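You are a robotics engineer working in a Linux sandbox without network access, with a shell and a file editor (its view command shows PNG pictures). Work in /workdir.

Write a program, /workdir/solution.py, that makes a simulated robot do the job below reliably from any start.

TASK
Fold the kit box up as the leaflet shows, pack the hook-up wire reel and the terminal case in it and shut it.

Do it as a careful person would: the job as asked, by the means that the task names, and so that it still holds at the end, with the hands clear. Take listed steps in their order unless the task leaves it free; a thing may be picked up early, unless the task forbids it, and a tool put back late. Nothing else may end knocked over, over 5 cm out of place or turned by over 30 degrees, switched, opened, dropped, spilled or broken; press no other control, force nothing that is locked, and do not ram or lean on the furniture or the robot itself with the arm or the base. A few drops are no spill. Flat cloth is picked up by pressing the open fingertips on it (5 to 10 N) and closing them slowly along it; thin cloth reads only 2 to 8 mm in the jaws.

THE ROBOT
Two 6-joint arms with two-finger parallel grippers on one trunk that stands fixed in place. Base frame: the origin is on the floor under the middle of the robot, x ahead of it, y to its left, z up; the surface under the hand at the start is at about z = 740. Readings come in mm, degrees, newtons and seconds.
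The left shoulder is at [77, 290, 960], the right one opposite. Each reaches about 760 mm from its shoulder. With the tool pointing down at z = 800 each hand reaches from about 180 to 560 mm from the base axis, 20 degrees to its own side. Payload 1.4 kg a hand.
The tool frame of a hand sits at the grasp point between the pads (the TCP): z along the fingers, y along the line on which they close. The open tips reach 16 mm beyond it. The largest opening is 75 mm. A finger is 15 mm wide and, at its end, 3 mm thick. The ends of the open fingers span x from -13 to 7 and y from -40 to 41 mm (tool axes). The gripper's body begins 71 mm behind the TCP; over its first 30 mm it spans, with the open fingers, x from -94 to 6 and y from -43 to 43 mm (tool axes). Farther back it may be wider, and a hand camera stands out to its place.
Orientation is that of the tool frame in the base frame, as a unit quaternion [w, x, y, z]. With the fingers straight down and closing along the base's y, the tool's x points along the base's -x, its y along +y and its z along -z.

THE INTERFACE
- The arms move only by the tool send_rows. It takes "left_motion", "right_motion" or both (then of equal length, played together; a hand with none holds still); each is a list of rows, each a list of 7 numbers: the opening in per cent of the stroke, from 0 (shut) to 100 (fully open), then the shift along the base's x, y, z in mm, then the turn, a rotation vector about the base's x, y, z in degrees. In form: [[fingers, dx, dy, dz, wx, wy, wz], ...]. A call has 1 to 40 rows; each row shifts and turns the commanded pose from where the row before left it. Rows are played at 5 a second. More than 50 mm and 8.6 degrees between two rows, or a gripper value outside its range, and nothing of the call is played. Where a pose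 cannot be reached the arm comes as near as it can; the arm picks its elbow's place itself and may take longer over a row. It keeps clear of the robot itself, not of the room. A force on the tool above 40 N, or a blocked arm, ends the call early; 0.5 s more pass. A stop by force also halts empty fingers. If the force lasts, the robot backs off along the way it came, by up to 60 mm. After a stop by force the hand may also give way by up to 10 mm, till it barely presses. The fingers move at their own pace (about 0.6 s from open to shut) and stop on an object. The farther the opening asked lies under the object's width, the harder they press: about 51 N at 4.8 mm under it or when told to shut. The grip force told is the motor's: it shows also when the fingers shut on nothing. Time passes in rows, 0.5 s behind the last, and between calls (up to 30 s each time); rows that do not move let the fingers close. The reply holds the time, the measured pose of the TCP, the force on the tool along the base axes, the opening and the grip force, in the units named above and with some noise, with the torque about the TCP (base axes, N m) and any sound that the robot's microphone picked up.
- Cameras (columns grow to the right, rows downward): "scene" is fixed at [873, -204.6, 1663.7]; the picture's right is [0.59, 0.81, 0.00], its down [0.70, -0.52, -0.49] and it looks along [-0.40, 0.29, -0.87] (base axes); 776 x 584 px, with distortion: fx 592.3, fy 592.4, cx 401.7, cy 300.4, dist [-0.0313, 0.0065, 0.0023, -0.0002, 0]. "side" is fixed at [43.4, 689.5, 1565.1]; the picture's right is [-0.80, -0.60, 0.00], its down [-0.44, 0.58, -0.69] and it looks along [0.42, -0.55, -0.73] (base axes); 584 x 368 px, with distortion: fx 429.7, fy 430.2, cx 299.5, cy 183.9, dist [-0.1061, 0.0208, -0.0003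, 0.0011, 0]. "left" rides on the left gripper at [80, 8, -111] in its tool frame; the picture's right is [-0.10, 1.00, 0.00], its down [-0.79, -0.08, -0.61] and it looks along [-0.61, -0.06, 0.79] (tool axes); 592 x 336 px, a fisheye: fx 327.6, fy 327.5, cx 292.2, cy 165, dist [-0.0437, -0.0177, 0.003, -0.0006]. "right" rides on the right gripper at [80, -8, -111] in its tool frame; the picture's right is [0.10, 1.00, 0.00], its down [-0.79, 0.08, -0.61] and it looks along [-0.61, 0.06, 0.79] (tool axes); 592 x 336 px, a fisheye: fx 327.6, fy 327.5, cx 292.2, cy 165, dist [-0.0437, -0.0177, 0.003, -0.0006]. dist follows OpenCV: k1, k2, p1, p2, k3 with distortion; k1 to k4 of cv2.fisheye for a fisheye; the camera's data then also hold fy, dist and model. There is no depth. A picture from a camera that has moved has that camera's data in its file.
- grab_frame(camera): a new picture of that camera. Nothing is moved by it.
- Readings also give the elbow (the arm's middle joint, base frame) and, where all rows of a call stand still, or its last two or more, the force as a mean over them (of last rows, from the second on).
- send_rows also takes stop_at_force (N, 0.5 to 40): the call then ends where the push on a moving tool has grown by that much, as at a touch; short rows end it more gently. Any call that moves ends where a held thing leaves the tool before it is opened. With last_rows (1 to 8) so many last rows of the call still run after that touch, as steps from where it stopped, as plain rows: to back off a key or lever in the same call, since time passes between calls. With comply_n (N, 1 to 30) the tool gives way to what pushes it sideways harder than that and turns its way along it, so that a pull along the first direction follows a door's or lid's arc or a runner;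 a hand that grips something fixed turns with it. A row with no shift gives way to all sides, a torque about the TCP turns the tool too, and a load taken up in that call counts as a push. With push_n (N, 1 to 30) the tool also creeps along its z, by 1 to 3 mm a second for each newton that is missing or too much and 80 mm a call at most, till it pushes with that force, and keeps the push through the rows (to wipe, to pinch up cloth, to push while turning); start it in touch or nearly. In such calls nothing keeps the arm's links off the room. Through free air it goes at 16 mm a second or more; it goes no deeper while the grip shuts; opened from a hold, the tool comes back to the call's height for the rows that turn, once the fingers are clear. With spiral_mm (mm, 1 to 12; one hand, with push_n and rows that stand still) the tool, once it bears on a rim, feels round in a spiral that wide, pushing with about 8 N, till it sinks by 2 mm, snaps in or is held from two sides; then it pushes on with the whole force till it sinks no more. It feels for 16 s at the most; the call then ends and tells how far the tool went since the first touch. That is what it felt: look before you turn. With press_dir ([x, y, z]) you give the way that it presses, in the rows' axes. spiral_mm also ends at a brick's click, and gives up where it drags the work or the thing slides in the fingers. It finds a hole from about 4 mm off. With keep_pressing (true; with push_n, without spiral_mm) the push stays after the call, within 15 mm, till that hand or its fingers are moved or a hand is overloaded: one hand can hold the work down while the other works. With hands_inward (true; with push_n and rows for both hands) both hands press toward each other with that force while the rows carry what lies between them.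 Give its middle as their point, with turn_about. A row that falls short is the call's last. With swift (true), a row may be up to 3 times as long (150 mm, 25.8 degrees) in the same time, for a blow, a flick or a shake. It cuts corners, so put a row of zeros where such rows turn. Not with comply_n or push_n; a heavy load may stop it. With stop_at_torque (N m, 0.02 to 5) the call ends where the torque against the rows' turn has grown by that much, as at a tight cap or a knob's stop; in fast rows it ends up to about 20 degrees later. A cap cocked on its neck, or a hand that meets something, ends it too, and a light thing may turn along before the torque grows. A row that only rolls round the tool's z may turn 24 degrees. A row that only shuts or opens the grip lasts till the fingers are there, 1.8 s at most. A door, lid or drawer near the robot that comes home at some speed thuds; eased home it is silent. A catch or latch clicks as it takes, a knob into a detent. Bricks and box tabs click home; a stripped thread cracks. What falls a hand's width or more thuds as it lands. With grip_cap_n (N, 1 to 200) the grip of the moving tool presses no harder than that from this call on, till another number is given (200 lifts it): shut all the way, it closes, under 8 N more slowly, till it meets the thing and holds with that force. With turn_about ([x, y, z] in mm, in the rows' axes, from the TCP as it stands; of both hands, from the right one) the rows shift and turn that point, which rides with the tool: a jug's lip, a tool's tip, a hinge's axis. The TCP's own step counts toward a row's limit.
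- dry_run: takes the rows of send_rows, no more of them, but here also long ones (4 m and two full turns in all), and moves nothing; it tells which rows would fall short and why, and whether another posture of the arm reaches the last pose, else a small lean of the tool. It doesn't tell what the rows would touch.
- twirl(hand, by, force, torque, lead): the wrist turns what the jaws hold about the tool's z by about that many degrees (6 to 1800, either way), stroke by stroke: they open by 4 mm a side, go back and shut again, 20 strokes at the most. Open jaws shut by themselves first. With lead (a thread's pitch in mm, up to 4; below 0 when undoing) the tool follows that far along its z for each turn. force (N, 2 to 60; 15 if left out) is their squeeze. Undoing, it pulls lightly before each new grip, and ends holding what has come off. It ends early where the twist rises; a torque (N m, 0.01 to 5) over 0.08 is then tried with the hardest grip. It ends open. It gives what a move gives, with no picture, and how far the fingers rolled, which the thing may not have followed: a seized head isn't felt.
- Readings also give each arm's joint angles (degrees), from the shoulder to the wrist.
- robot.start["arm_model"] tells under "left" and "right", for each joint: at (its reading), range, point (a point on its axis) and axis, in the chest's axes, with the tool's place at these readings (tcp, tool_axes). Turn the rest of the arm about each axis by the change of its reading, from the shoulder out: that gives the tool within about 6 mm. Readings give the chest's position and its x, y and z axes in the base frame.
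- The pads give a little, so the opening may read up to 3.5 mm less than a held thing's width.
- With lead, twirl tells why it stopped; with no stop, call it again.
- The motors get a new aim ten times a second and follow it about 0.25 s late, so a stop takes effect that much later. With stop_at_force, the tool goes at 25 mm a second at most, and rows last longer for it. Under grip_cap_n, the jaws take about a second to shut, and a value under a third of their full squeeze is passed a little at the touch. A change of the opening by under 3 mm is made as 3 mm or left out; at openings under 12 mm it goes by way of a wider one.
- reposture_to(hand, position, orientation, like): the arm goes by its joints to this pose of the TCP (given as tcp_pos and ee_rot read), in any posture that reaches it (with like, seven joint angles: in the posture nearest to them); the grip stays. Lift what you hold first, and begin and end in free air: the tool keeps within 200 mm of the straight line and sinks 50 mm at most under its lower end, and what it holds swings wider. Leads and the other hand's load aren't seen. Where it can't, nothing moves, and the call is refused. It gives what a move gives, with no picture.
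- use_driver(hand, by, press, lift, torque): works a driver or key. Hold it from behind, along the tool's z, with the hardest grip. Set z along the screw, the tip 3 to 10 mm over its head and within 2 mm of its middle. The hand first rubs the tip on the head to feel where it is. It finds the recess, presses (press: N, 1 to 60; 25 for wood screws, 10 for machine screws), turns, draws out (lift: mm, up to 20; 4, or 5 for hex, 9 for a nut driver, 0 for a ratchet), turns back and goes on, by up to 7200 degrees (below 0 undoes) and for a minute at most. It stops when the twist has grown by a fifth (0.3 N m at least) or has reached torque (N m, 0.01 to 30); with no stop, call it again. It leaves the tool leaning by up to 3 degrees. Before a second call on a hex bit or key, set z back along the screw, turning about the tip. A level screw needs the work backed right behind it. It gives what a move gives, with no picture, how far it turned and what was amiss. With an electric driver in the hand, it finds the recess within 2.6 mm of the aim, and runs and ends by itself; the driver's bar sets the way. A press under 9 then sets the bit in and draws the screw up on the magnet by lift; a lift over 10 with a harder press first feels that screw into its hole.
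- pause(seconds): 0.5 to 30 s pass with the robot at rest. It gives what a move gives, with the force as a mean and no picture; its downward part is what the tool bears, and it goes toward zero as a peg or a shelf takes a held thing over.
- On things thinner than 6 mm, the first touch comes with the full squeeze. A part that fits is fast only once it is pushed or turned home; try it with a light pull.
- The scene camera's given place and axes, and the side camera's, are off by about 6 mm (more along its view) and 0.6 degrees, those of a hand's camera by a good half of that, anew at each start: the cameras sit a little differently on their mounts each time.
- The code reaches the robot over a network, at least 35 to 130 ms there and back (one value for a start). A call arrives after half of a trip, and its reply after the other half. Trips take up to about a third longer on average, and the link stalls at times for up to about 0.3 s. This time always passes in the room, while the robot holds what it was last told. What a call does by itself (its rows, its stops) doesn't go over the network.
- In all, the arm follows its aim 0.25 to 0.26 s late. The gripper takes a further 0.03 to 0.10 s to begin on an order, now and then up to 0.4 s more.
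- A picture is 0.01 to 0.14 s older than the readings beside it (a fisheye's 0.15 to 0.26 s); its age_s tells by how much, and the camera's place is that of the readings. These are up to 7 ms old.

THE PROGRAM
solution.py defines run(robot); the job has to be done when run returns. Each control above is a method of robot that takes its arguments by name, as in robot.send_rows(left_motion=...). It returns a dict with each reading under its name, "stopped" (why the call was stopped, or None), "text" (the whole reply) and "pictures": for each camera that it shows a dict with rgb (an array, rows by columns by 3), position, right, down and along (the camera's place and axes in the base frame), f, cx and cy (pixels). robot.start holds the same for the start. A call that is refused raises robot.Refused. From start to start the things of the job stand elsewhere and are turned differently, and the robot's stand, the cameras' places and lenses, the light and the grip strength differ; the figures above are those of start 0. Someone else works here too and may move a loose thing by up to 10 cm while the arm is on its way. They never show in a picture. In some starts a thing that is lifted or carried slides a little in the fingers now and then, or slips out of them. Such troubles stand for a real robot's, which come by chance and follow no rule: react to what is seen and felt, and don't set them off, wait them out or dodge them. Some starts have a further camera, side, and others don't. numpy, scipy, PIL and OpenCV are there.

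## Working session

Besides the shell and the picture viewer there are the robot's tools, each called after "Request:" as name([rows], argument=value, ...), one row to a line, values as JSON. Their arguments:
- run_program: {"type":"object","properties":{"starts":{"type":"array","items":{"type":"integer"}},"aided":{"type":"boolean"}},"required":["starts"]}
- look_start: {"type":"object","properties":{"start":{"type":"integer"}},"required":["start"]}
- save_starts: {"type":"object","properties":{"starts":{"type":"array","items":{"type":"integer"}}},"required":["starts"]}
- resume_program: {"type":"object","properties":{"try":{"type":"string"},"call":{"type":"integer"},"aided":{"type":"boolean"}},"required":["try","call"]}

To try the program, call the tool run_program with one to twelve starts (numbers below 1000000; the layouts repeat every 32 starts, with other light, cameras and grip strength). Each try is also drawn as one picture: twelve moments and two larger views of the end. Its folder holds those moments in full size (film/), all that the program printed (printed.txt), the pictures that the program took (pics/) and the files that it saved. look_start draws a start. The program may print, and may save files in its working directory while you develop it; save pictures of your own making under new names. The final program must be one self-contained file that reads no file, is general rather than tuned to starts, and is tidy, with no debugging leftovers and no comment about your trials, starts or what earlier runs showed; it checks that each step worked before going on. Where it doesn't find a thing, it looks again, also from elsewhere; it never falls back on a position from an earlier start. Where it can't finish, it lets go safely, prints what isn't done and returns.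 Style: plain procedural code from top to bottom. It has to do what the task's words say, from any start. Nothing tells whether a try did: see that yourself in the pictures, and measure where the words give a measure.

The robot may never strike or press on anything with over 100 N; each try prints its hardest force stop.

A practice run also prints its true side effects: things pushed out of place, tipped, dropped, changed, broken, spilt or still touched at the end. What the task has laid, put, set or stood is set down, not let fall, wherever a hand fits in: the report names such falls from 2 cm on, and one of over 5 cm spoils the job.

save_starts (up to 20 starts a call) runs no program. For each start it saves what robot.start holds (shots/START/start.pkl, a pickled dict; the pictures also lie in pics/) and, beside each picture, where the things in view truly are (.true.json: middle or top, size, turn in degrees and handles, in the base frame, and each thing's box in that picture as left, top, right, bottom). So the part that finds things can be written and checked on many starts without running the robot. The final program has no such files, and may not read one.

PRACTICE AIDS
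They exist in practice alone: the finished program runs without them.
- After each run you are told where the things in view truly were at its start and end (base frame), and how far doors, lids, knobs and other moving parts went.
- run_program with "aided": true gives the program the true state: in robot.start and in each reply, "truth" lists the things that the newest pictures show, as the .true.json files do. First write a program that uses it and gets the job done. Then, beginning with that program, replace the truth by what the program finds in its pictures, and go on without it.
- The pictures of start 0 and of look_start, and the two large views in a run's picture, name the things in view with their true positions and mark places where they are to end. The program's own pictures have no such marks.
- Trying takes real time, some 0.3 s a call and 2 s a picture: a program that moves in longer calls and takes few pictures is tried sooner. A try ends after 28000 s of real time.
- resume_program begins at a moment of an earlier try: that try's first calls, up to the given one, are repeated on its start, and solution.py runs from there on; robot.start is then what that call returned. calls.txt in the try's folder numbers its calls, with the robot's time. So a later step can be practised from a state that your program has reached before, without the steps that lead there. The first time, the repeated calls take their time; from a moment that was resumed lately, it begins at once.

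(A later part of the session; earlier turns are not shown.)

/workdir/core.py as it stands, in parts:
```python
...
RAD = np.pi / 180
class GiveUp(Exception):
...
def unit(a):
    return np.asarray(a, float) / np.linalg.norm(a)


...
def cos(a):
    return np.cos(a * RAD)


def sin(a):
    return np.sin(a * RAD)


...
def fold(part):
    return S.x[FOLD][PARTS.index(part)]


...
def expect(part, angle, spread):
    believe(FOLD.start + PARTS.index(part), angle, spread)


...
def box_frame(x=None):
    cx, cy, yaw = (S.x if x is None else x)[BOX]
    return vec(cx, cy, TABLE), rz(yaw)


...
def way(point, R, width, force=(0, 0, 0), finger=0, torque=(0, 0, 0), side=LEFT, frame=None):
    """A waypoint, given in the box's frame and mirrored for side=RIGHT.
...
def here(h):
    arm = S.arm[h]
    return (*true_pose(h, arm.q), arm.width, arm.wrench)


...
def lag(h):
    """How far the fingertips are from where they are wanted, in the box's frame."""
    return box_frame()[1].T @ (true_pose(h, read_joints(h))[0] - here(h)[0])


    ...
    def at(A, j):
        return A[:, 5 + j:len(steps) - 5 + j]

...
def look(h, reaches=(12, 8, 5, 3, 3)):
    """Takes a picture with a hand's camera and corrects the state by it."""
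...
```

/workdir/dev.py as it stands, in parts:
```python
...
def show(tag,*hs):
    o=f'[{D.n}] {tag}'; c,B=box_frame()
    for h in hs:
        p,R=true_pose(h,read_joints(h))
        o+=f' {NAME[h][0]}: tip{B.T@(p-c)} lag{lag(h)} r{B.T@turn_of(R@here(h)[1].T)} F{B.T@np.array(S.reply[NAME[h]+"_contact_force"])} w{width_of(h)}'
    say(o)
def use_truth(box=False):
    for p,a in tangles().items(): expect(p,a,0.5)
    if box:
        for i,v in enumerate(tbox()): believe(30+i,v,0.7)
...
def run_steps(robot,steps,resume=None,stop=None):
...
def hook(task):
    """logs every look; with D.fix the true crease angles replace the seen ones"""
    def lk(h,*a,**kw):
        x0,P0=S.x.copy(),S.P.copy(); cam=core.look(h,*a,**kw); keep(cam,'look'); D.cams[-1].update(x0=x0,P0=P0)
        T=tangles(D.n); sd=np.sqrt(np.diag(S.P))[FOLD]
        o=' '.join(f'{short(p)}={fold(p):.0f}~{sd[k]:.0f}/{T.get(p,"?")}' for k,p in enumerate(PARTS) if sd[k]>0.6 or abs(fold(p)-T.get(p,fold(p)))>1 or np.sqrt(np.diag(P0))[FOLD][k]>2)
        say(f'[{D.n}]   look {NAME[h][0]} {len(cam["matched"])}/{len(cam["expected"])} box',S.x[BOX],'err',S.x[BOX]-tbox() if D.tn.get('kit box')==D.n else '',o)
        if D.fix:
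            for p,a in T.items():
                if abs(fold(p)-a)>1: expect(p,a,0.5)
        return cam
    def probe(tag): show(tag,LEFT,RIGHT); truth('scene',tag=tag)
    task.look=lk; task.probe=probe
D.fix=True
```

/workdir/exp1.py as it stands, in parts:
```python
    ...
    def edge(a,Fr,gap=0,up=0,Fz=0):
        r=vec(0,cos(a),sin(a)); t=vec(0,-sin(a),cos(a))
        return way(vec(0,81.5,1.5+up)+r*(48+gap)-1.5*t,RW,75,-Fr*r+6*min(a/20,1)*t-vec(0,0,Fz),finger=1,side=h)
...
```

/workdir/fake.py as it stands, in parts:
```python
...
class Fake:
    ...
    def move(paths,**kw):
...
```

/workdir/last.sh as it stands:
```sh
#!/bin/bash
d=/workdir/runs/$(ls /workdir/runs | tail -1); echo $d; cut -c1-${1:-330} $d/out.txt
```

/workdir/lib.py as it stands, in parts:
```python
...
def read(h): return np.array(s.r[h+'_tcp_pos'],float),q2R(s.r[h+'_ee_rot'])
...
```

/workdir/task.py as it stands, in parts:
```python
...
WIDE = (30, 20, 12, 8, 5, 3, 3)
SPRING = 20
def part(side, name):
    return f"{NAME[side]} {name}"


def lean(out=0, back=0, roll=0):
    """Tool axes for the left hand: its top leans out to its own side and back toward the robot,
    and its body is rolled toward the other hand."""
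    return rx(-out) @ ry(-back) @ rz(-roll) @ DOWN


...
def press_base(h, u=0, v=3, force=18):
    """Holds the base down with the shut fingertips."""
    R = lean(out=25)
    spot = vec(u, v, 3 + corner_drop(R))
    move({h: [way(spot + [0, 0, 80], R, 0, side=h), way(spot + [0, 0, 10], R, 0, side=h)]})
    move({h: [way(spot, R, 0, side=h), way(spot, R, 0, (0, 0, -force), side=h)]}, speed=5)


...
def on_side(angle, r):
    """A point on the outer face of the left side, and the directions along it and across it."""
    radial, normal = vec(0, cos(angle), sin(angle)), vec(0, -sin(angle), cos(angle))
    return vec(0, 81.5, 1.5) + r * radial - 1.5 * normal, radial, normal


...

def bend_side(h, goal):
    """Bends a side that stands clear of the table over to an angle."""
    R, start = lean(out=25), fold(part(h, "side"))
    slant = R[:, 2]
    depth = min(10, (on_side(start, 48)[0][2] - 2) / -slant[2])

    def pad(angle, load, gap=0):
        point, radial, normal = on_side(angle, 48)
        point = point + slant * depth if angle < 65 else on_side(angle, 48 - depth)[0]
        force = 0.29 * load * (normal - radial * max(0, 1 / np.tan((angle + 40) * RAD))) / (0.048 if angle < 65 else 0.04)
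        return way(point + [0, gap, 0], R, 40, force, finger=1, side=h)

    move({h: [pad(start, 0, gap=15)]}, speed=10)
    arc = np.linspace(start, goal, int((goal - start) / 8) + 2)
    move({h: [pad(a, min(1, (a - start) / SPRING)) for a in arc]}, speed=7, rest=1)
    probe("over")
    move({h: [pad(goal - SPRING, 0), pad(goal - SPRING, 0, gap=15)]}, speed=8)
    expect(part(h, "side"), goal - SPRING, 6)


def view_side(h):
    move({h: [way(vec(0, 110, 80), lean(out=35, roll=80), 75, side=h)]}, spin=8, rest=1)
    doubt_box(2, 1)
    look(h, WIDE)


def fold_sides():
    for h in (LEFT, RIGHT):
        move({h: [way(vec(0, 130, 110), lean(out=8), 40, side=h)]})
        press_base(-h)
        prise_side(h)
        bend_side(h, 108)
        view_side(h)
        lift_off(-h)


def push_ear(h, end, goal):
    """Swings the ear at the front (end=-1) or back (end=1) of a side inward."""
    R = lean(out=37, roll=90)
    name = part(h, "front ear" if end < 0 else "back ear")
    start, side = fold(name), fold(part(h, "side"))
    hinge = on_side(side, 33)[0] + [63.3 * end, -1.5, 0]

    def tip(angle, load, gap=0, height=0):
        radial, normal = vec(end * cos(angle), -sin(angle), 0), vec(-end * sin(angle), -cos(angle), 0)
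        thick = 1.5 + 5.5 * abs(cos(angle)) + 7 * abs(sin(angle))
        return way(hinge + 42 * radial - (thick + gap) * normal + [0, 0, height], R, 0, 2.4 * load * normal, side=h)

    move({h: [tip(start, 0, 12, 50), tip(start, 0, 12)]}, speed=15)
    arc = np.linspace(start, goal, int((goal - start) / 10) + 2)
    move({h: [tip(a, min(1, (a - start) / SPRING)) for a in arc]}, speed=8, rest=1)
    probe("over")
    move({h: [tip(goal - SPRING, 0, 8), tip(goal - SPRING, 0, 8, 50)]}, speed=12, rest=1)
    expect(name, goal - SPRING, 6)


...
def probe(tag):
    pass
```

```bash
cd /workdir && ./last.sh 300; ls runs/017_start0 runs/017_start0/film; ls v | head -50; cat mont.py; cat shots/0/pics/000_scene.true.json | head -c 5000
```

```text
/workdir/runs/017_start0
== checkpoint seed call 0 t=0.0 cpu=1
[2]   look l 195/249 box [400. -46. -13.] err [-0.  0.  0.] 
[4]   look l 268/316 box [400.  -46.  -12.7] err [-0.   0.   0.3] 
[6]   look l 204/254 box [400.  -46.  -12.9] err [-0.   0.   0.1] 
[8]   look l 288/330 box [400.  -46.  -12.7] err [-0.   0.   0.3] 
[10]   look r 228/246 box [400.1 -46.  -12.8] err [0.1 0.  0.2] 
[12]   look r 261/300 box [400.1 -46.  -12.6] err [0.1 0.  0.4] 
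[14]   look r 201/254 box [400.1 -46.  -12.4] err [0.1 0.  0.6] 
[16]   look r 286/325 box [400.1 -46.  -12.4] err [0.1 0.  0.6] 
== checkpoint survey call 16 t=23.4 cpu=2
[20]   look l 321/384 box [388.1 -27.   -8. ] err [ 1.1  1.  -0. ] 
[21]   look r 296/364 box [387.5 -28.3  -8. ] err [ 0.5 -0.3 -0. ] 
[25]   look l 320/387 box [373.4 -10.1  -3.6] err [0.4 0.9 0.4] 
[26]   look r 294/364 box [372.9 -10.6  -3.6] err [-0.1  0.4  0.4] 
[30]   look l 308/376 box [363.9  -1.6  -1.5] err [-0.1  0.4  0.5] 
[31]   look r 297/365 box [363.8  -1.8  -1.5] err [-0.2  0.2  0.5] 
== checkpoint centre_blank call 31 t=46.1 cpu=3
[36]   look l 202/321 box [363.2  -1.9  -1.5] err [-0.8  0.1  0.5] 
[39]   look l 199/332 box [363.1  -1.9  -1.5] err [-0.9  0.1  0.5] ls=9~1/8.6
[41] over l: tip[ 5.8 23.1 58. ] lag[  5.8 -28.6   7.4] r[-5.1 -2.  -1.5] F[-2.2  1.  -0.5] w40.0 r: tip[-1.2 -4.2  3.7] lag[-1.8 -1.3 -0.7] r[ 0.5  0.7 -0.2] F[-0.1 -1.9 23.1] w0.0
[42]   T over box [364.0, -2.0, 741.0] -2.0 tilt 0  ls=47.2
[45]   look l 232/414 box [363.   -1.8  -1.6] err [-1.   0.2  0.4] ls=93~1/47.2
[51]   look r 181/312 box [362.8  -1.9  -1.5] err [-1.2  0.1  0.5] 
[54]   look r 179/323 box [362.9  -1.8  -1.5] err [-1.1 -0.8  0.5] rs=9~1/9.1
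[56] over l: tip[-1.5  3.1  2.2] lag[-1.5  0.1 -2.1] r[0.4 0.1 0.2] F[ 0.6  0.7 22. ] w0.0 r: tip[  3.5 -22.1  58. ] lag[ 3.5 29.8  8.1] r[ 5.5 -1.6  1.4] F[-1.1 -0.7 -0.2] w39.7
[57]   T over box [364.0, -1.0, 741.0] -2.0 tilt 0  ls=47.2 rs=46.5
[60]   look r 217/414 box [363.6  -2.1  -1.3] err [-0.4 -1.1  0.7] rs=88~1/46.5
== checkpoint fold_sides call 61 t=103.6 cpu=4
[66] over l: tip[1.4 6.2 2.5] lag[ 1.4  3.2 -1.7] r[ 0.7 -0.1  0.7] F[ 0.6  2.7 16. ] w0.0 r: tip[-115.3 -117.3    4. ] lag[-53.5 -56.6 -20.4] r[-12.4  11.1  -2.8] F[ -8.5 -10.4   9.6] w0.0
[67]   T over box [367.0, 2.0, 741.0] -4.0 tilt 0  ls=47.1 rfe=1.0 rs=14.8
[70] over l: tip[1.5 6.9 2.3] lag[ 1.5  3.9 -1.9] r[0.8 0.1 0.8] F[ 0.4  3.  16.1] w0.0 r: tip[ 50.7 -65.2  18.9] lag[-11.1  -4.4  -5.5] r[-1.   2.5 -0.2] F[1.9 0.8 0.6] w0.0
[71]   T over box [367.0, 3.0, 741.0] -5.0 tilt 0  ls=47.0 rbe=140.6 rfe=18.8 rs=45.0
[74]   look r 290/438 box [366.7   2.   -4.7] err [-0.3 -1.   0.3] rs=46~0/42.6 rfe=91~1/18.8 rbe=82~1/71.7
[80] over l: tip[-113.1  124.9    3.2] lag[-51.3  64.4 -21.5] r[15.  10.5  3.8] F[-8.  10.2  6.8] w0.0 r: tip[ 2.8 -4.2  4.8] lag[ 2.8 -1.2  0.6] r[-0.2 -0.8 -0.5] F[ 0.7 -3.2 18.4] w0.0
[81]   T over box [369.0, 1.0, 741.0] -4.0 tilt 0  ls=16.2 rbe=69.4 rfe=18.8 rs=38.3
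[84] over l: tip[48.1 63.9 18.6] lag[-13.6   3.4  -6.1] r[1.1 2.5 0.4] F[ 2.  -0.9 -0.7] w0.0 r: tip[ 3.3 -5.6  5. ] lag[ 3.3 -2.6  0.7] r[-0.4 -0.8 -0.4] F[ 0.5 -2.6 17.5] w0.0
[85]   T over box [369.0, -1.0, 741.0] -3.0 tilt 0  lbe=142.5 lfe=19.3 ls=44.8 rbe=68.8 rfe=18.8 rs=37.0
[88]   look l 260/423 box [369.    0.4  -2.8] err [0.  0.4 0.2] ls=46~0/41.5 rs=42~0/36.9 lfe=92~1/19.3 lbe=81~1/72.5 rbe=72~0/68.7
== checkpoint fold_ears call 89 t=161.6 cpu=5
runs/017_start0:
calls.txt
cams.pkl
ck_centre_blank.pkl
ck_fold_ears.pkl
ck_fold_sides.pkl
ck_seed.pkl
ck_survey.pkl
film
film.png
out.txt
pics
printed.txt
solution.py

runs/017_start0/film:
00_0s.png
01_11s.png
02_31s.png
03_45s.png
04_68s.png
05_75s.png
06_97s.png
07_104s.png
08_120s.png
09_133s.png
10_155s.png
11_162s.png
a.png
import sys, cv2, numpy as np
def mont(files, out, cols=4, w=None, labels=None):
    ims=[cv2.imread(f) if isinstance(f,str) else f for f in files]
    if w is None: w=ims[0].shape[1]
    ims=[cv2.resize(i,(w,int(i.shape[0]*w/i.shape[1])),interpolation=cv2.INTER_AREA if w<i.shape[1] else cv2.INTER_CUBIC) for i in ims]
    h=max(i.shape[0] for i in ims)
    rows=(len(ims)+cols-1)//cols
    M=np.zeros((rows*h,cols*w,3),np.uint8)
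    for k,i in enumerate(ims):
        r,c=divmod(k,cols); M[r*h:r*h+i.shape[0],c*w:(c+1)*w]=i
        t=labels[k] if labels else (files[k].split('/')[-1] if isinstance(files[k],str) else str(k))
        cv2.putText(M,str(t),(c*w+4,r*h+16),0,0.5,(0,0,0),3); cv2.putText(M,str(t),(c*w+4,r*h+16),0,0.5,(0,255,255),1)
    cv2.imwrite(out,M)
if __name__=='__main__':
    mont(sys.argv[4:],sys.argv[1],int(sys.argv[2]),int(sys.argv[3]))
{"time_s": 0.0, "things": [{"name": "kit box", "centre": [400.0, -46.0, 741.0], "size": [163.0, 133.0, 3.0], "yaw": -103.0, "tilt": 0, "foot_top_z": [740.0, 743.0], "box": [259, 279, 373, 375]}, {"name": "hook-up wire reel", "centre": [387.0, -248.0, 749.0], "size": [52.0, 52.0, 18.0], "yaw": -128.0, "tilt": 0, "foot_top_z": [740.0, 758.0], "box": [191, 365, 225, 398]}, {"name": "kit box inside", "top": [401.0, -46.0, 743.0], "size": [136.0, 96.0], "yaw": -103.0}, {"name": "terminal case", "centre": [378.0, 189.0, 749.0], "size": [58.0, 40.0, 18.0], "yaw": -97.0, "tilt": 0, "foot_top_z": [740.0, 758.0], "box": [395, 232, 432, 265]}, {"name": "kit box right front ear", "centre": [287.0, -129.0, 741.0], "handles": [[265.0, -120.0, 741.0]], "moves": "turns", "axis": [0.22, 0.98, 0.0], "pivot": [315.0, -136.0, 741.0], "now": -0.0, "shut_open": [90.0, 0.0], "box": [229, 287, 258, 322]}, {"name": "kit box left front ear", "centre": [333.0, 77.0, 741.0], "handles": [[308.0, 73.0, 741.0]], "moves": "turns", "axis": [0.22, 0.98, 0.0], "pivot": [361.0, 71.0, 741.0], "now": -0.0, "shut_open": [90.0, 0.0], "box": [335, 249, 368, 280]}, {"name": "kit box right side", "centre": [377.0, -149.0, 741.0], "moves": "turns", "axis": [-0.98, 0.22, 0.0], "pivot": [382.0, -126.0, 741.0], "now": -0.0, "shut_open": [90.0, 0.0], "box": [234, 312, 283, 384]}, {"name": "kit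 box front wall", "centre": [311.0, -26.0, 741.0], "moves": "turns", "axis": [0.22, 0.98, 0.0], "pivot": [335.0, -31.0, 741.0], "now": -0.0, "shut_open": [90.0, 0.0], "box": [251, 259, 345, 311]}, {"name": "kit box wall top", "centre": [284.0, -20.0, 741.0], "moves": "turns", "axis": [0.22, 0.98, 0.0], "pivot": [288.0, -21.0, 741.0], "now": -0.0, "shut_open": [90.0, 0.0], "box": [252, 257, 334, 289]}, {"name": "kit box inner wall", "centre": [258.0, -14.0, 741.0], "handles": [[243.0, -11.0, 741.0]], "moves": "turns", "axis": [0.22, 0.98, 0.0], "pivot": [281.0, -20.0, 741.0], "now": 0.0, "shut_open": [90.0, 0.0], "box": [246, 239, 332, 286]}, {"name": "kit box left side", "centre": [423.0, 57.0, 741.0], "moves": "turns", "axis": [0.98, -0.22, 0.0], "pivot": [418.0, 34.0, 741.0], "now": -0.0, "shut_open": [90.0, 0.0], "box": [345, 271, 397, 337]}, {"name": "kit box right back ear", "centre": [465.0, -169.0, 741.0], "handles": [[486.0, -169.0, 741.0]], "moves": "turns", "axis": [-0.22, -0.98, 0.0], "pivot": [438.0, -163.0, 741.0], "now": 0.0, "shut_open": [90.0, 0.0], "box": [256, 373, 291, 409]}, {"name": "kit box back wall", "centre": [488.0, -66.0, 741.0], "moves": "turns", "axis": [-0.22, -0.98, 0.0], "pivot": [465.0, -60.0, 741.0], "now": -0.0, "shut_open": [90.0, 0.0], "box": [283, 339, 383, 399]}, {"name": "kit box left back ear", "centre": [511.0, 37.0, 741.0], "handles": [[529.0, 23.0, 741.0]], "moves": "turns", "axis": [-0.22, -0.98, 0.0], "pivot": [485.0, 44.0, 741.0], "now": 0.0, "shut_open": [90.0, 0.0], "box": [374, 327, 403, 363]}, {"name": "kit box right lid wing", "centre": [554.0, -178.0, 741.0], "handles": [[562.0, -194.0, 741.0]], "moves": "turns", "axis": [-0.98, 0.22, 0.0], "pivot": [555.0, -160.0, 741.0], "now": 0.0, "shut_open": [90.0, 0.0], "box": [282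, 401, 319, 464]}, {"name": "kit box lid", "centre": [572.0, -84.0, 741.0], "moves": "turns", "axis": [-0.22, -0.98, 0.0], "pivot": [512.0, -71.0, 741.0], "now": -0.0, "shut_open": [90.0, 0.0], "box": [294, 363, 411, 467]}]}
```

View /workdir/start0/pics/000_scene.png

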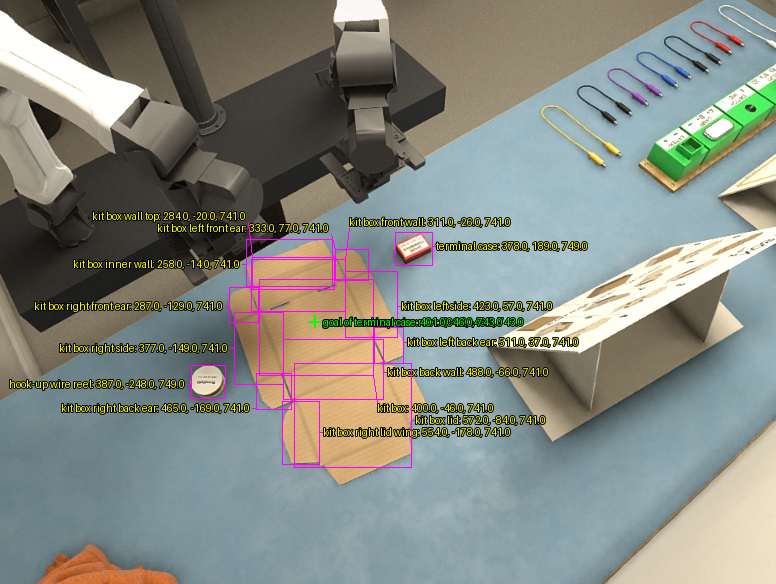

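View /workdir/runs/017_start0/film.png

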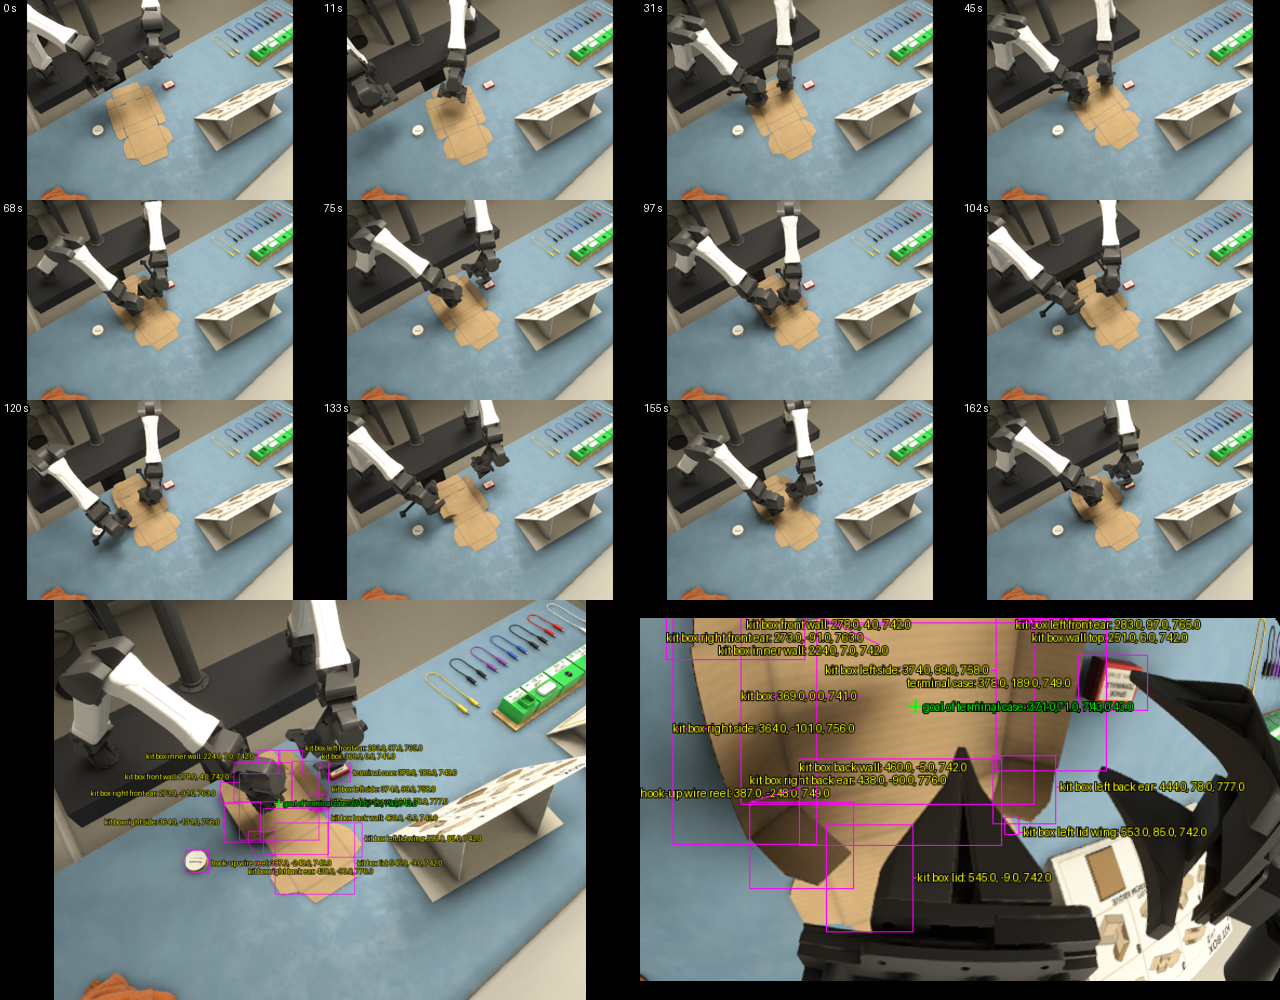

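```bash
cd /workdir && ls -la v pics old; python3 - <<'E'
import json
for t in json.load(open('shots/0/pics/000_side.true.json'))['things']:
    print({k:v for k,v in t.items() if k not in('box','axis')})
E
```

```text
old:
total 75392
drwxr-xr-x 2 agent agent     4096 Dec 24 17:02 .
drwxr-xr-x 9 agent agent     4096 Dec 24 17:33 ..
-rw-r--r-- 1 agent agent      915 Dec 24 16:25 an1.py
-rw-r--r-- 1 agent agent      898 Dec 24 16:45 an2.py
-rw-r--r-- 1 agent agent      848 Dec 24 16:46 an3.py
-rw-r--r-- 1 agent agent     1031 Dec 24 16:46 an4.py
-rw-r--r-- 1 agent agent     2642 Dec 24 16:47 an5.py
-rw-r--r-- 1 agent agent     2030 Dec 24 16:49 an6.py
-rw-r--r-- 1 agent agent     1886 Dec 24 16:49 an7.py
-rw-r--r-- 1 agent agent   153652 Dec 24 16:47 cal.pkl
-rw-r--r-- 1 agent agent      848 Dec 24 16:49 calx.npy
-rw-r--r-- 1 agent agent 76961608 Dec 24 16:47 fit.pkl
-rw-r--r-- 1 agent agent     1030 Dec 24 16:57 g1.py
-rw-r--r-- 1 agent agent      702 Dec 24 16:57 g2.py
-rw-r--r-- 1 agent agent     1421 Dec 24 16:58 g3.py
-rw-r--r-- 1 agent agent     1087 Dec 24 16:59 g4.py
-rw-r--r-- 1 agent agent     1132 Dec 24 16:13 geo.py
-rw-r--r-- 1 agent agent     1310 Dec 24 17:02 kin.py
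-rw-r--r-- 1 agent agent     5018 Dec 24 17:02 lib.py
-rw-r--r-- 1 agent agent     6957 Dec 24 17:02 vis.py

pics:
total 8
drwxr-xr-x 2 agent agent 4096 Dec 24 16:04 .
drwxr-xr-x 9 agent agent 4096 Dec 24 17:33 ..

v:
total 1260
drwxr-xr-x 2 agent agent    4096 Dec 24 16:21 .
drwxr-xr-x 9 agent agent    4096 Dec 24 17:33 ..
-rw-r--r-- 1 agent agent 1279679 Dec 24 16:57 a.png
{'name': 'kit box', 'centre': [400.0, -46.0, 741.0], 'size': [163.0, 133.0, 3.0], 'yaw': -103.0, 'tilt': 0, 'foot_top_z': [740.0, 743.0]}
{'name': 'hook-up wire reel', 'centre': [387.0, -248.0, 749.0], 'size': [52.0, 52.0, 18.0], 'yaw': -128.0, 'tilt': 0, 'foot_top_z': [740.0, 758.0]}
{'name': 'kit box inside', 'top': [401.0, -46.0, 743.0], 'size': [136.0, 96.0], 'yaw': -103.0}
{'name': 'terminal case', 'centre': [378.0, 189.0, 749.0], 'size': [58.0, 40.0, 18.0], 'yaw': -97.0, 'tilt': 0, 'foot_top_z': [740.0, 758.0]}
{'name': 'kit box right front ear', 'centre': [287.0, -129.0, 741.0], 'handles': [[265.0, -120.0, 741.0]], 'moves': 'turns', 'pivot': [315.0, -136.0, 741.0], 'now': -0.0, 'shut_open': [90.0, 0.0]}
{'name': 'kit box left front ear', 'centre': [333.0, 77.0, 741.0], 'handles': [[308.0, 73.0, 741.0]], 'moves': 'turns', 'pivot': [361.0, 71.0, 741.0], 'now': -0.0, 'shut_open': [90.0, 0.0]}
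{'name': 'kit box right side', 'centre': [377.0, -149.0, 741.0], 'moves': 'turns', 'pivot': [382.0, -126.0, 741.0], 'now': -0.0, 'shut_open': [90.0, 0.0]}
{'name': 'kit box front wall', 'centre': [311.0, -26.0, 741.0], 'moves': 'turns', 'pivot': [335.0, -31.0, 741.0], 'now': -0.0, 'shut_open': [90.0, 0.0]}
{'name': 'kit box wall top', 'centre': [284.0, -20.0, 741.0], 'moves': 'turns', 'pivot': [288.0, -21.0, 741.0], 'now': -0.0, 'shut_open': [90.0, 0.0]}
{'name': 'kit box inner wall', 'centre': [258.0, -14.0, 741.0], 'handles': [[243.0, -11.0, 741.0]], 'moves': 'turns', 'pivot': [281.0, -20.0, 741.0], 'now': 0.0, 'shut_open': [90.0, 0.0]}
{'name': 'kit box left side', 'centre': [423.0, 57.0, 741.0], 'moves': 'turns', 'pivot': [418.0, 34.0, 741.0], 'now': -0.0, 'shut_open': [90.0, 0.0]}
{'name': 'kit box right back ear', 'centre': [465.0, -169.0, 741.0], 'handles': [[486.0, -169.0, 741.0]], 'moves': 'turns', 'pivot': [438.0, -163.0, 741.0], 'now': 0.0, 'shut_open': [90.0, 0.0]}
{'name': 'kit box back wall', 'centre': [488.0, -66.0, 741.0], 'moves': 'turns', 'pivot': [465.0, -60.0, 741.0], 'now': -0.0, 'shut_open': [90.0, 0.0]}
{'name': 'kit box left back ear', 'centre': [511.0, 37.0, 741.0], 'handles': [[529.0, 23.0, 741.0]], 'moves': 'turns', 'pivot': [485.0, 44.0, 741.0], 'now': 0.0, 'shut_open': [90.0, 0.0]}
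{'name': 'kit box right lid wing', 'centre': [554.0, -178.0, 741.0], 'handles': [[562.0, -194.0, 741.0]], 'moves': 'turns', 'pivot': [555.0, -160.0, 741.0], 'now': 0.0, 'shut_open': [90.0, 0.0]}
{'name': 'kit box lid', 'centre': [572.0, -84.0, 741.0], 'moves': 'turns', 'pivot': [512.0, -71.0, 741.0], 'now': -0.0, 'shut_open': [90.0, 0.0]}
```

```bash
cd /workdir && python3 - <<'E'
s=open('task.py').read()
a=s.index('def bend_side'); b=s.index('def view_side')
s=s[:a]+'''def swing(h, at, start, goal, force):
    """Bends a crease along its arc, suiting the push to how far the finger trails.

    at(angle, force) is the pushing finger's waypoint. Tells whether the finger stayed on the card."""
    angle = start
    for end in (goal - 22, goal - 10, goal - 3, goal):
        if end < start + 10:
            continue
        arc = np.linspace(angle, end, int((end - angle) / 8) + 2)[1:]
        move({h: [at(a, force * min(1, (a - start) / SPRING)) for a in arc]}, speed=7, rest=1)
        trail = -lag(h) @ box_frame()[1].T @ unit(here(h)[3][:3])
        note(f"swing {end:.0f} force {force:.1f} trail {trail:.1f}", h)
        if abs(trail) > 15:
            return False
        angle, force = end, force + 0.18 * trail
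    return True


def bend_side(h, goal):
    """Bends a side that stands clear of the table over to an angle."""
    R, start = lean(out=25), fold(part(h, "side"))
    slant = R[:, 2]
    depth = min(15, (on_side(start, 48)[0][2] - 1) / -slant[2])

    def pad(angle, force, gap=0):
        point, radial, normal = on_side(angle, 48)
        point = point + slant * depth if angle < 65 else on_side(angle, 48 - depth)[0]
        force *= np.interp(angle, [55, 70], [(48 - depth) / 48, 1])
        return way(point + [0, gap, 0], R, 40, force * (normal - radial * max(0, 1 / np.tan((angle + 40) * RAD))), finger=1, side=h)

    p, *rest = pad(start, 0, gap=12)
    move({h: [(p + [0, 0, 25], *rest), (p, *rest)]}, speed=10)
    swing(h, pad, start, goal, 270 / (48 - depth))
    probe("over")
    move({h: [pad(goal - SPRING, 0), pad(goal - SPRING, 0, gap=12)]}, speed=8)
    expect(part(h, "side"), goal - SPRING, 6)


'''+s[b:]
s=s.replace('''        bend_side(h, 108)
''','''        bend_side(h, 52)
        look(h, WIDE)
        bend_side(h, 110)
''')
s=s.replace('''    def tip(angle, load, gap=0, height=0):''','''    def tip(angle, force, gap=0, height=0):''').replace("2.4 * load * normal","force * normal")
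s=s.replace('''    arc = np.linspace(start, goal, int((goal - start) / 10) + 2)
    move({h: [tip(a, min(1, (a - start) / SPRING)) for a in arc]}, speed=8, rest=1)
''','''    swing(h, tip, start, goal, 2.4)
''')
s+='''

def note(*a):
    pass
'''
open('task.py','w').write(s)
s=open('dev.py').read()
s=s.replace("task.look=lk; task.probe=probe","task.look=lk; task.probe=probe; task.note=lambda t,*h: show('  '+t,*h)")
open('dev.py','w').write(s)
E
cat > solution.py <<'E'
import sys; sys.path.insert(0,'/workdir')
from dev import *
import task
hook(task)
def seed(): use_truth(True)
def run(robot):
    run_steps(robot,[seed,task.survey,task.centre_blank,task.fold_sides,task.fold_ears],resume=('017_start0','centre_blank'))
E
python3 fake.py fold_sides
```

```text
prise_side:105 gap (42, 'finger', 'body') lim (55, 'l', 4) low (82, 'body') box (83, 'body', 'left side')
swing:121 gap (44, 'finger', 'body') lim (59, 'l', 5) low (85, 'body') box (73, 'body', 'left side')
swing:121 gap (38, 'finger', 'body') lim (60, 'l', 5) low (103, 'body') box (75, 'body', 'left side')
swing:121 gap (35, 'finger', 'body') lim (61, 'l', 5) low (102, 'body') box (74, 'body', 'left side')
swing:121 gap (34, 'finger', 'body') lim (61, 'l', 5) low (102, 'body') box (73, 'body', 'left side')
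press_base:81 gap (114, 'body', 'finger') lim (66, 'l', 4) low (62, 'body') box (11, 'body', 'left side')
prise_side:105 gap (43, 'body', 'finger') lim (55, 'r', 4) low (82, 'body') box (83, 'body', 'right side')
swing:121 gap (38, 'body', 'finger') lim (60, 'r', 5) low (103, 'body') box (75, 'body', 'right side')
swing:121 gap (36, 'body', 'finger') lim (61, 'r', 5) low (102, 'body') box (74, 'body', 'right side')
swing:121 gap (35, 'body', 'finger') lim (61, 'r', 5) low (102, 'body') box (73, 'body', 'right side')
```

Request:
resume_program(try="017_start0", call=31, aided=true)

```text
start 0: the program ran to its end; ended at 190 s after 86 calls; force stops 0; side effects: none; picture: runs/018_start0/film.png
truly, at the start (base frame, mm): kit box middle [400.0, -46.0, 741.0], turned -103.0 degrees; hook-up wire reel middle [387.0, -248.0, 749.0], turned -128.0 degrees; kit box inside top [401.0, -46.0, 743.0], turned -103.0 degrees; terminal case middle [378.0, 189.0, 749.0], turned -97.0 degrees; kit box right front ear middle [287.0, -129.0, 741.0], turned to -0.0 degrees (shut 90.0, open 0.0); kit box left front ear middle [333.0, 77.0, 741.0], turned to -0.0 degrees (shut 90.0, open 0.0); kit box right side middle [377.0, -149.0, 741.0], turned to -0.0 degrees (shut 90.0, open 0.0); kit box front wall middle [311.0, -26.0, 741.0], turned to -0.0 degrees (shut 90.0, open 0.0); kit box wall top middle [284.0, -20.0, 741.0], turned to -0.0 degrees (shut 90.0, open 0.0); kit box inner wall middle [258.0, -14.0, 741.0], turned to 0.0 degrees (shut 90.0, open 0.0); kit box left side middle [423.0, 57.0, 741.0], turned to -0.0 degrees (shut 90.0, open 0.0); kit box right back ear middle [465.0, -169.0, 741.0], turned to 0.0 degrees (shut 90.0, open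 0.0); kit box back wall middle [488.0, -66.0, 741.0], turned to -0.0 degrees (shut 90.0, open 0.0); kit box left back ear middle [511.0, 37.0, 741.0], turned to 0.0 degrees (shut 90.0, open 0.0); kit box right lid wing middle [554.0, -178.0, 741.0], turned to 0.0 degrees (shut 90.0, open 0.0); kit box lid middle [572.0, -84.0, 741.0], turned to -0.0 degrees (shut 90.0, open 0.0)
truly, at the end (base frame, mm): kit box middle [363.0, -1.0, 741.0], turned -92.0 degrees; hook-up wire reel middle [387.0, -248.0, 749.0], turned -128.0 degrees; kit box inside top [365.0, -1.0, 743.0], turned -92.0 degrees; terminal case middle [378.0, 189.0, 749.0], turned -97.0 degrees; kit box left side middle [366.0, 93.0, 762.0], turned to 57.9 degrees (shut 90.0, open 0.0); kit box left back ear middle [440.0, 70.0, 775.0], turned to 66.0 degrees (shut 90.0, open 0.0); kit box left front ear middle [289.0, 73.0, 776.0], turned to 62.8 degrees (shut 90.0, open 0.0); kit box right side middle [360.0, -96.0, 762.0], turned to 56.2 degrees (shut 90.0, open 0.0); kit box right back ear middle [435.0, -78.0, 775.0], turned to 66.3 degrees (shut 90.0, open 0.0); kit box right front ear middle [284.0, -73.0, 776.0], turned to 60.8 degrees (shut 90.0, open 0.0); kit box front wall middle [273.0, 1.0, 742.0], turned to 0.0 degrees (shut 90.0, open 0.0); kit box back wall middle [454.0, -4.0, 742.0], turned to 0.1 degrees (shut 90.0, open 0.0); kit box wall top middle [245.0, 2.0, 742.0], turned to -0.0 degrees (shut 90.0, open 0.0); kit box inner wall middle [218.0, 3.0, 742.0], turned to -0.0 degrees (shut 90.0, open 0.0); kit box left lid wing middle [545.0, 88.0, 742.0], turned to 0.0 degrees (shut 90.0, open 0.0); kit box lid middle [540.0, -7.0, 742.0], turned to -0.1 degrees (shut 90.0,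 open 0.0)
truly, parts that move: kit box right front ear turns from 90 (shut) to 0 (open) degrees: -0 at the start, -0 to 121.2 on the way, 60.8 at the end; kit box left front ear turns from 90 (shut) to 0 (open) degrees: -0 at the start, -0 to 124.4 on the way, 62.8 at the end; kit box right side turns from 90 (shut) to 0 (open) degrees: -0 at the start, -0 to 118.9 on the way, 56.2 at the end; kit box front wall turns from 90 (shut) to 0 (open) degrees: -0 at the start, -0 to -0 on the way, 0 at the end; kit box wall top turns from 90 (shut) to 0 (open) degrees: -0 at the start, -0 to -0 on the way, -0 at the end; kit box inner wall turns from 90 (shut) to 0 (open) degrees: 0 at the start, 0 to 0 on the way, -0 at the end; kit box left side turns from 90 (shut) to 0 (open) degrees: -0 at the start, -0 to 117.1 on the way, 57.9 at the end; kit box right back ear turns from 90 (shut) to 0 (open) degrees: 0 at the start, 0 to 135.5 on the way, 66.3 at the end
```

```bash
cd /workdir && ./last.sh 260
```

```text
/workdir/runs/018_start0
[36]   look l 202/321 box [363.2  -1.9  -1.5] err [-0.8  0.1  0.5] 
[39]   look l 200/331 box [363.1  -1.9  -1.5] err [-0.9  0.1  0.5] ls=8~1/8.2
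[41]   swing 30 force 6.5 trail -2.6 l: tip[ -1.1 103.6  31.5] lag[-1.1  0.6  4.7] r[-0.4  0.6  0.4] F[-0.8  5.8 -1.5] w40.6
[42]   swing 42 force 6.0 trail -0.2 l: tip[-0.8 99.4 37.8] lag[-0.8  2.1  2.7] r[0.4 0.3 0.2] F[-0.1  5.  -1.6] w40.3
[43]   swing 49 force 6.0 trail -2.8 l: tip[-0.8 93.8 44.2] lag[-0.8  0.5  4.9] r[0.2 0.3 0.3] F[-0.6  4.7 -0.7] w40.3
[44]   swing 52 force 5.5 trail -3.3 l: tip[-0.9 91.1 46. ] lag[-0.9 -0.3  5. ] r[ 0.2  0.4 -0.1] F[-1.1  2.9 -1.4] w40.3
[44] over l: tip[-0.9 91.1 46. ] lag[-0.9 -0.3  5. ] r[ 0.2  0.4 -0.1] F[-1.1  2.9 -1.4] w40.3 r: tip[-1.3 -4.   3.6] lag[-1.9 -1.1 -0.8] r[ 0.9  0.8 -0.3] F[ 0.2 -2.  24.2] w0.0
[45]   T over box [364.0, -2.0, 741.0] -2.0 tilt 0  ls=54.0
[47]   look l 187/319 box [363.1  -2.   -1.5] err [-0.9  0.   0.5] ls=24~0/24.8
[49]   swing 88 force 8.2 trail -21.5 l: tip[ 3.7 44.8 53.2] lag[  3.7 -21.2  10.3] r[-3.3 -1.4 -0.8] F[-1.3  4.   0.8] w40.3
[49] over l: tip[ 3.7 44.8 53.2] lag[  3.7 -21.2  10.3] r[-3.3 -1.4 -0.8] F[-1.3  4.   0.8] w40.3 r: tip[-1.3 -3.9  3.6] lag[-1.9 -1.1 -0.8] r[ 0.9  0.8 -0.3] F[ 0.3 -2.1 23.3] w0.0
[50]   T over box [364.0, -2.0, 741.0] -2.0 tilt 0  ls=117.1
[53]   look l 296/408 box [363.9  -1.2  -1.6] err [-0.1  0.8  0.4] ls=63~0/59.5
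[59]   look r 169/312 box [363.2  -1.7  -1.5] err [-0.8  0.3  0.5] 
[62]   look r 159/316 box [363.2  -1.5  -1.5] err [-0.8 -0.5  0.5] rs=12~1/11.8
[64]   swing 30 force 7.1 trail -2.1 r: tip[  -0.5 -102.6   28.2] lag[-0.5 -1.   4.5] r[ 0.   0.4 -0.5] F[-0.4 -6.  -1.5] w40.3
[65]   swing 42 force 6.7 trail -2.7 r: tip[ -0.4 -96.6  37. ] lag[-0.4 -0.7  5.1] r[-0.1  0.1 -0.4] F[-1.2 -5.2 -1.3] w40.3
[66]   swing 49 force 6.2 trail -4.0 r: tip[ -0.4 -91.4  41.9] lag[-0.4  0.4  5.7] r[-0.   0.1 -0.3] F[-1.  -3.3 -1.1] w40.3
[67]   swing 52 force 5.5 trail -4.3 r: tip[ -0.2 -89.2  44. ] lag[-0.2  0.7  6.1] r[-0.  -0.   0.1] F[-0.5 -3.6 -0.9] w40.3
[67] over l: tip[-1.2  4.6  2.1] lag[-1.7  1.3 -2.3] r[0.6 0.1 0. ] F[ 1.3  1.1 23.1] w0.0 r: tip[ -0.2 -89.2  44. ] lag[-0.2  0.7  6.1] r[-0.  -0.   0.1] F[-0.5 -3.6 -0.9] w40.3
[68]   T over box [364.0, -1.0, 741.0] -2.0 tilt 0  ls=59.5 rs=55.0
[70]   look r 139/316 box [363.   -1.5  -1.5] err [-1.  -0.5  0.5] rs=25~0/25.6
[72]   swing 88 force 8.2 trail -22.5 r: tip[  1.2 -43.8  53.1] lag[ 1.2 22.2 10.2] r[ 3.8 -0.9  0.8] F[-1.9 -3.1 -0.5] w40.0
[72] over l: tip[-1.   4.5  2.1] lag[-1.6  1.1 -2.3] r[0.5 0.3 0.1] F[ 1.4  0.7 21.1] w0.0 r: tip[  1.2 -43.8  53.1] lag[ 1.2 22.2 10.2] r[ 3.8 -0.9  0.8] F[-1.9 -3.1 -0.5] w40.0
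[73]   T over box [364.0, -1.0, 741.0] -2.0 tilt 0  ls=59.5 rs=118.9
[76]   look r 259/408 box [363.7  -2.1  -1.3] err [-0.3 -1.1  0.7] rs=64~0/60.7
== checkpoint fold_sides call 77 t=119.2 cpu=2
[82]   swing 83 force 2.4 trail -9.7 r: tip[-68.5 -50.3  34.1] lag[9.  6.6 4.6] r[ 1.2 -2.  -0.2] F[-4.1 -0.8  2.2] w0.0
[83]   swing 95 force 0.7 trail 2.0 r: tip[-70.2 -50.2  31.4] lag[-1.6  4.7  1.9] r[0.7 0.1 0.1] F[-2.5 -0.9  1.7] w0.0
[84]   swing 102 force 1.0 trail 4.2 r: tip[-67.3 -50.4  30.3] lag[-3.5  4.   0.8] r[0.5 1.  0.2] F[-2.7  0.2  1.3] w0.0
[85]   swing 105 force 1.8 trail 3.0 r: tip[-64.3 -52.4  29.9] lag[-2.5  2.   0.4] r[ 0.4  0.7 -0.1] F[-3.  -0.6  0.5] w0.0
[85] over l: tip[-1.2  3.6  2.7] lag[-1.2  0.6 -1.6] r[ 0.5 -0.   0.2] F[ 0.3  1.2 15.7] w0.0 r: tip[-64.3 -52.4  29.9] lag[-2.5  2.   0.4] r[ 0.4  0.7 -0.1] F[-3.  -0.6  0.5] w0.0
[86]   T over box [364.0, -1.0, 741.0] -2.0 tilt 0  ls=59.5 rfe=121.2 rs=77.5
[89]   swing 83 force 2.4 trail -2.6 r: tip[ 75.1 -55.3  29.9] lag[-2.4  1.5  0.4] r[0.4 0.2 0. ] F[ 3.5 -1.8  0.8] w0.0
[90]   swing 95 force 1.9 trail 4.2 r: tip[ 72.9 -55.6  30.3] lag[ 4.3 -0.8  0.8] r[ 0.2 -1.1  0. ] F[ 3.2 -0.2 -0.2] w0.0
[91]   swing 102 force 2.7 trail 0.5 r: tip[ 64.7 -56.   30.7] lag[ 0.9 -1.6  1.2] r[-0.2 -0.3 -0.2] F[ 3.8 -0.1  1.1] w0.0
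[92]   swing 105 force 2.8 trail -7.4 r: tip[ 55.1 -58.1  28.3] lag[-6.7 -3.7 -1.3] r[-0.9  1.5 -0.4] F[2.6 0.6 0.2] w0.0
[92] over l: tip[-1.3  3.4  2.8] lag[-1.3  0.4 -1.5] r[ 0.4 -0.   0.2] F[ 0.5  0.5 15.5] w0.0 r: tip[ 55.1 -58.1  28.3] lag[-6.7 -3.7 -1.3] r[-0.9  1.5 -0.4] F[2.6 0.6 0.2] w0.0
[93]   T over box [364.0, -2.0, 741.0] -2.0 tilt 0  ls=59.5 rbe=135.5 rfe=60.8 rs=61.8
[96]   look r 260/425 box [363.8  -2.3  -1.4] err [ 0.8 -0.3  0.6] rs=61~0/57.6 rfe=83~1/60.8 rbe=93~1/69.1
[102]   swing 83 force 2.4 trail -10.2 l: tip[-67.8  52.3  34. ] lag[ 9.7 -5.2  4.8] r[-0.9 -2.   0.2] F[-3.   0.9  1. ] w0.0
[103]   swing 95 force 0.6 trail 3.2 l: tip[-71.7  54.3  30.7] lag[-3.1 -1.2  1.5] r[-0.3  0.7 -0. ] F[-3.   0.8  1.7] w0.0
[104]   swing 102 force 1.1 trail 4.2 l: tip[-68.1  54.8  29.8] lag[-4.3 -0.2  0.6] r[-0.1  0.9  0.2] F[-3.1  1.   1.6] w0.0
[105]   swing 105 force 1.9 trail 1.8 l: tip[-63.8  55.6  29.2] lag[-2.   0.6  0.1] r[-0.   0.5  0.3] F[-2.8  1.2  1.5] w0.0
[105] over l: tip[-63.8  55.6  29.2] lag[-2.   0.6  0.1] r[-0.   0.5  0.3] F[-2.8  1.2  1.5] w0.0 r: tip[ 0.5 -3.2  5.2] lag[ 0.5 -0.2  0.9] r[-0.4 -0.2 -0.1] F[-0.5 -1.8 18.6] w0.0
[106]   T over box [363.0, -2.0, 741.0] -2.0 tilt 0  lfe=124.2 ls=73.7 rbe=67.4 rfe=60.8 rs=56.8
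[109]   swing 83 force 2.4 trail -3.0 l: tip[74.5 56.9 30. ] lag[-3.  -0.6  0.8] r[-0.3  0.7  0.1] F[3.4 0.9 0. ] w0.0
[110]   swing 95 force 1.9 trail 2.3 l: tip[70.9 56.6 30.4] lag[2.4 1.2 1.3] r[ 0.  -0.4  0. ] F[ 3.7  0.5 -0.4] w0.0
[111]   swing 102 force 2.3 trail -0.4 l: tip[63.9 57.5 30.6] lag[0.1 2.5 1.5] r[ 0.2 -0.   0.5] F[3.  0.9 0.8] w0.0
[112]   swing 105 force 2.2 trail -0.7 l: tip[61.9 58.1 30.3] lag[0.1 3.2 1.2] r[0.4 0.  0.5] F[3.4 0.3 0. ] w0.0
[112] over l: tip[61.9 58.1 30.3] lag[0.1 3.2 1.2] r[0.4 0.  0.5] F[3.4 0.3 0. ] w0.0 r: tip[ 0.3 -3.1  5.2] lag[ 0.3 -0.1  1. ] r[-0.1 -0.1 -0.2] F[ 0.8 -2.3 17.1] w0.0
[113]   T over box [363.0, -1.0, 741.0] -2.0 tilt 0  lbe=127.7 lfe=62.8 ls=72.1 rbe=66.6 rfe=60.8 rs=56.5
[116]   look l 284/427 box [363.7  -1.4  -1.5] err [ 0.7 -0.4  0.5] ls=61~0/57.9 lfe=80~1/62.8 lbe=79~1/66.0 rbe=69~0/66.4
== checkpoint fold_ears call 117 t=189.6 cpu=4
```

```bash
cd /workdir
python3 - <<'E'
s=open('task.py').read()
a=s.index('def swing'); b=s.index('def view_side')
s=s[:a]+'''def set_after(angle):
    """The angle that a crease springs back to from a fold this far."""
    return 0.55 * (angle - 10)


def fold_for(angle):
    return angle / 0.55 + 10


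def swing(h, at, start, ends, force):
    """Bends a crease along its arc, suiting the push to how far the finger trails.

    at(angle, force) is the pushing finger's waypoint. Tells whether the finger stayed on the card."""
    angle = start
    for end in ends:
        arc = np.linspace(angle, end, int((end - angle) / 10) + 2)[1:]
        move({h: [at(a, force * min(1, (a - start) / (fold_for(start) - start))) for a in arc]}, speed=7, rest=1)
        trail = -lag(h) @ box_frame()[1].T @ unit(here(h)[3][:3])
        note(f"swing {end:.0f} force {force:.1f} trail {trail:.1f}", h)
        if end > 100: probe("")
        if abs(trail) > 15:
            return False
        angle, force = end, force + 0.12 * trail
    return True


def tilt_side(h):
    """Bends a side that stands just clear of the table up by its edge."""
    R, start = lean(out=25), fold(part(h, "side"))
    depth = min(12, (on_side(start, 48)[0][2] - 1) / -R[2, 2])

    def pad(angle, force, gap=0):
        point, radial, normal = on_side(angle, 48)
        return way(point + R[:, 2] * depth + [0, gap, 0], R, 40, force * (normal - radial / np.tan((angle + 30) * RAD)), finger=1, side=h)

    move({h: [pad(start, 0, gap=12)]}, speed=10)
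    swing(h, pad, start, [70], 3.8)
    probe("over")
    move({h: [pad(set_after(70), 0), pad(set_after(70), 0, gap=15)]}, speed=12)
    expect(part(h, "side"), set_after(70), 6)


def flatten_side(h):
    R, start = lean(out=30), fold(part(h, "side"))

    def tip(angle, force, gap=0):
        point, radial, normal = on_side(angle, 34)
        point = point + [0, 3 + gap + max(0, 14 * (cos(angle) - 0.23 * sin(angle))), 0]
        return way(point, R, 0, force * (normal - radial * max(0, 1 / np.tan((angle + 20) * RAD))), side=h)

    move({h: [tip(start, 0, gap=25)]}, speed=10)
    swing(h, tip, start, [90, 115, 130, 145, 160, 170, 178], 5)
    move({h: [tip(a, f) for a, f in ((160, 4), (130, 2), (100, 0), (80, 0))] + [tip(80, 0, 15)]}, speed=12)
    expect(part(h, "side"), 88, 6)


'''+s[b:]
s=s.replace('''        bend_side(h, 52)
        look(h, WIDE)
        bend_side(h, 110)
''','''        tilt_side(h)
        look(h, WIDE)
        flatten_side(h)
''').replace("press_base(-h)\n","press_base(-h, v=10)\n")
open('task.py','w').write(s)
E
sed -i 's/task.fold_ears\],resume/],resume/' solution.py
python3 fake.py fold_sides
```

```text
press_base:81 gap (121, 'body', 'finger') lim (66, 'l', 4) low (62, 'body') box (11, 'body', 'left side')
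```

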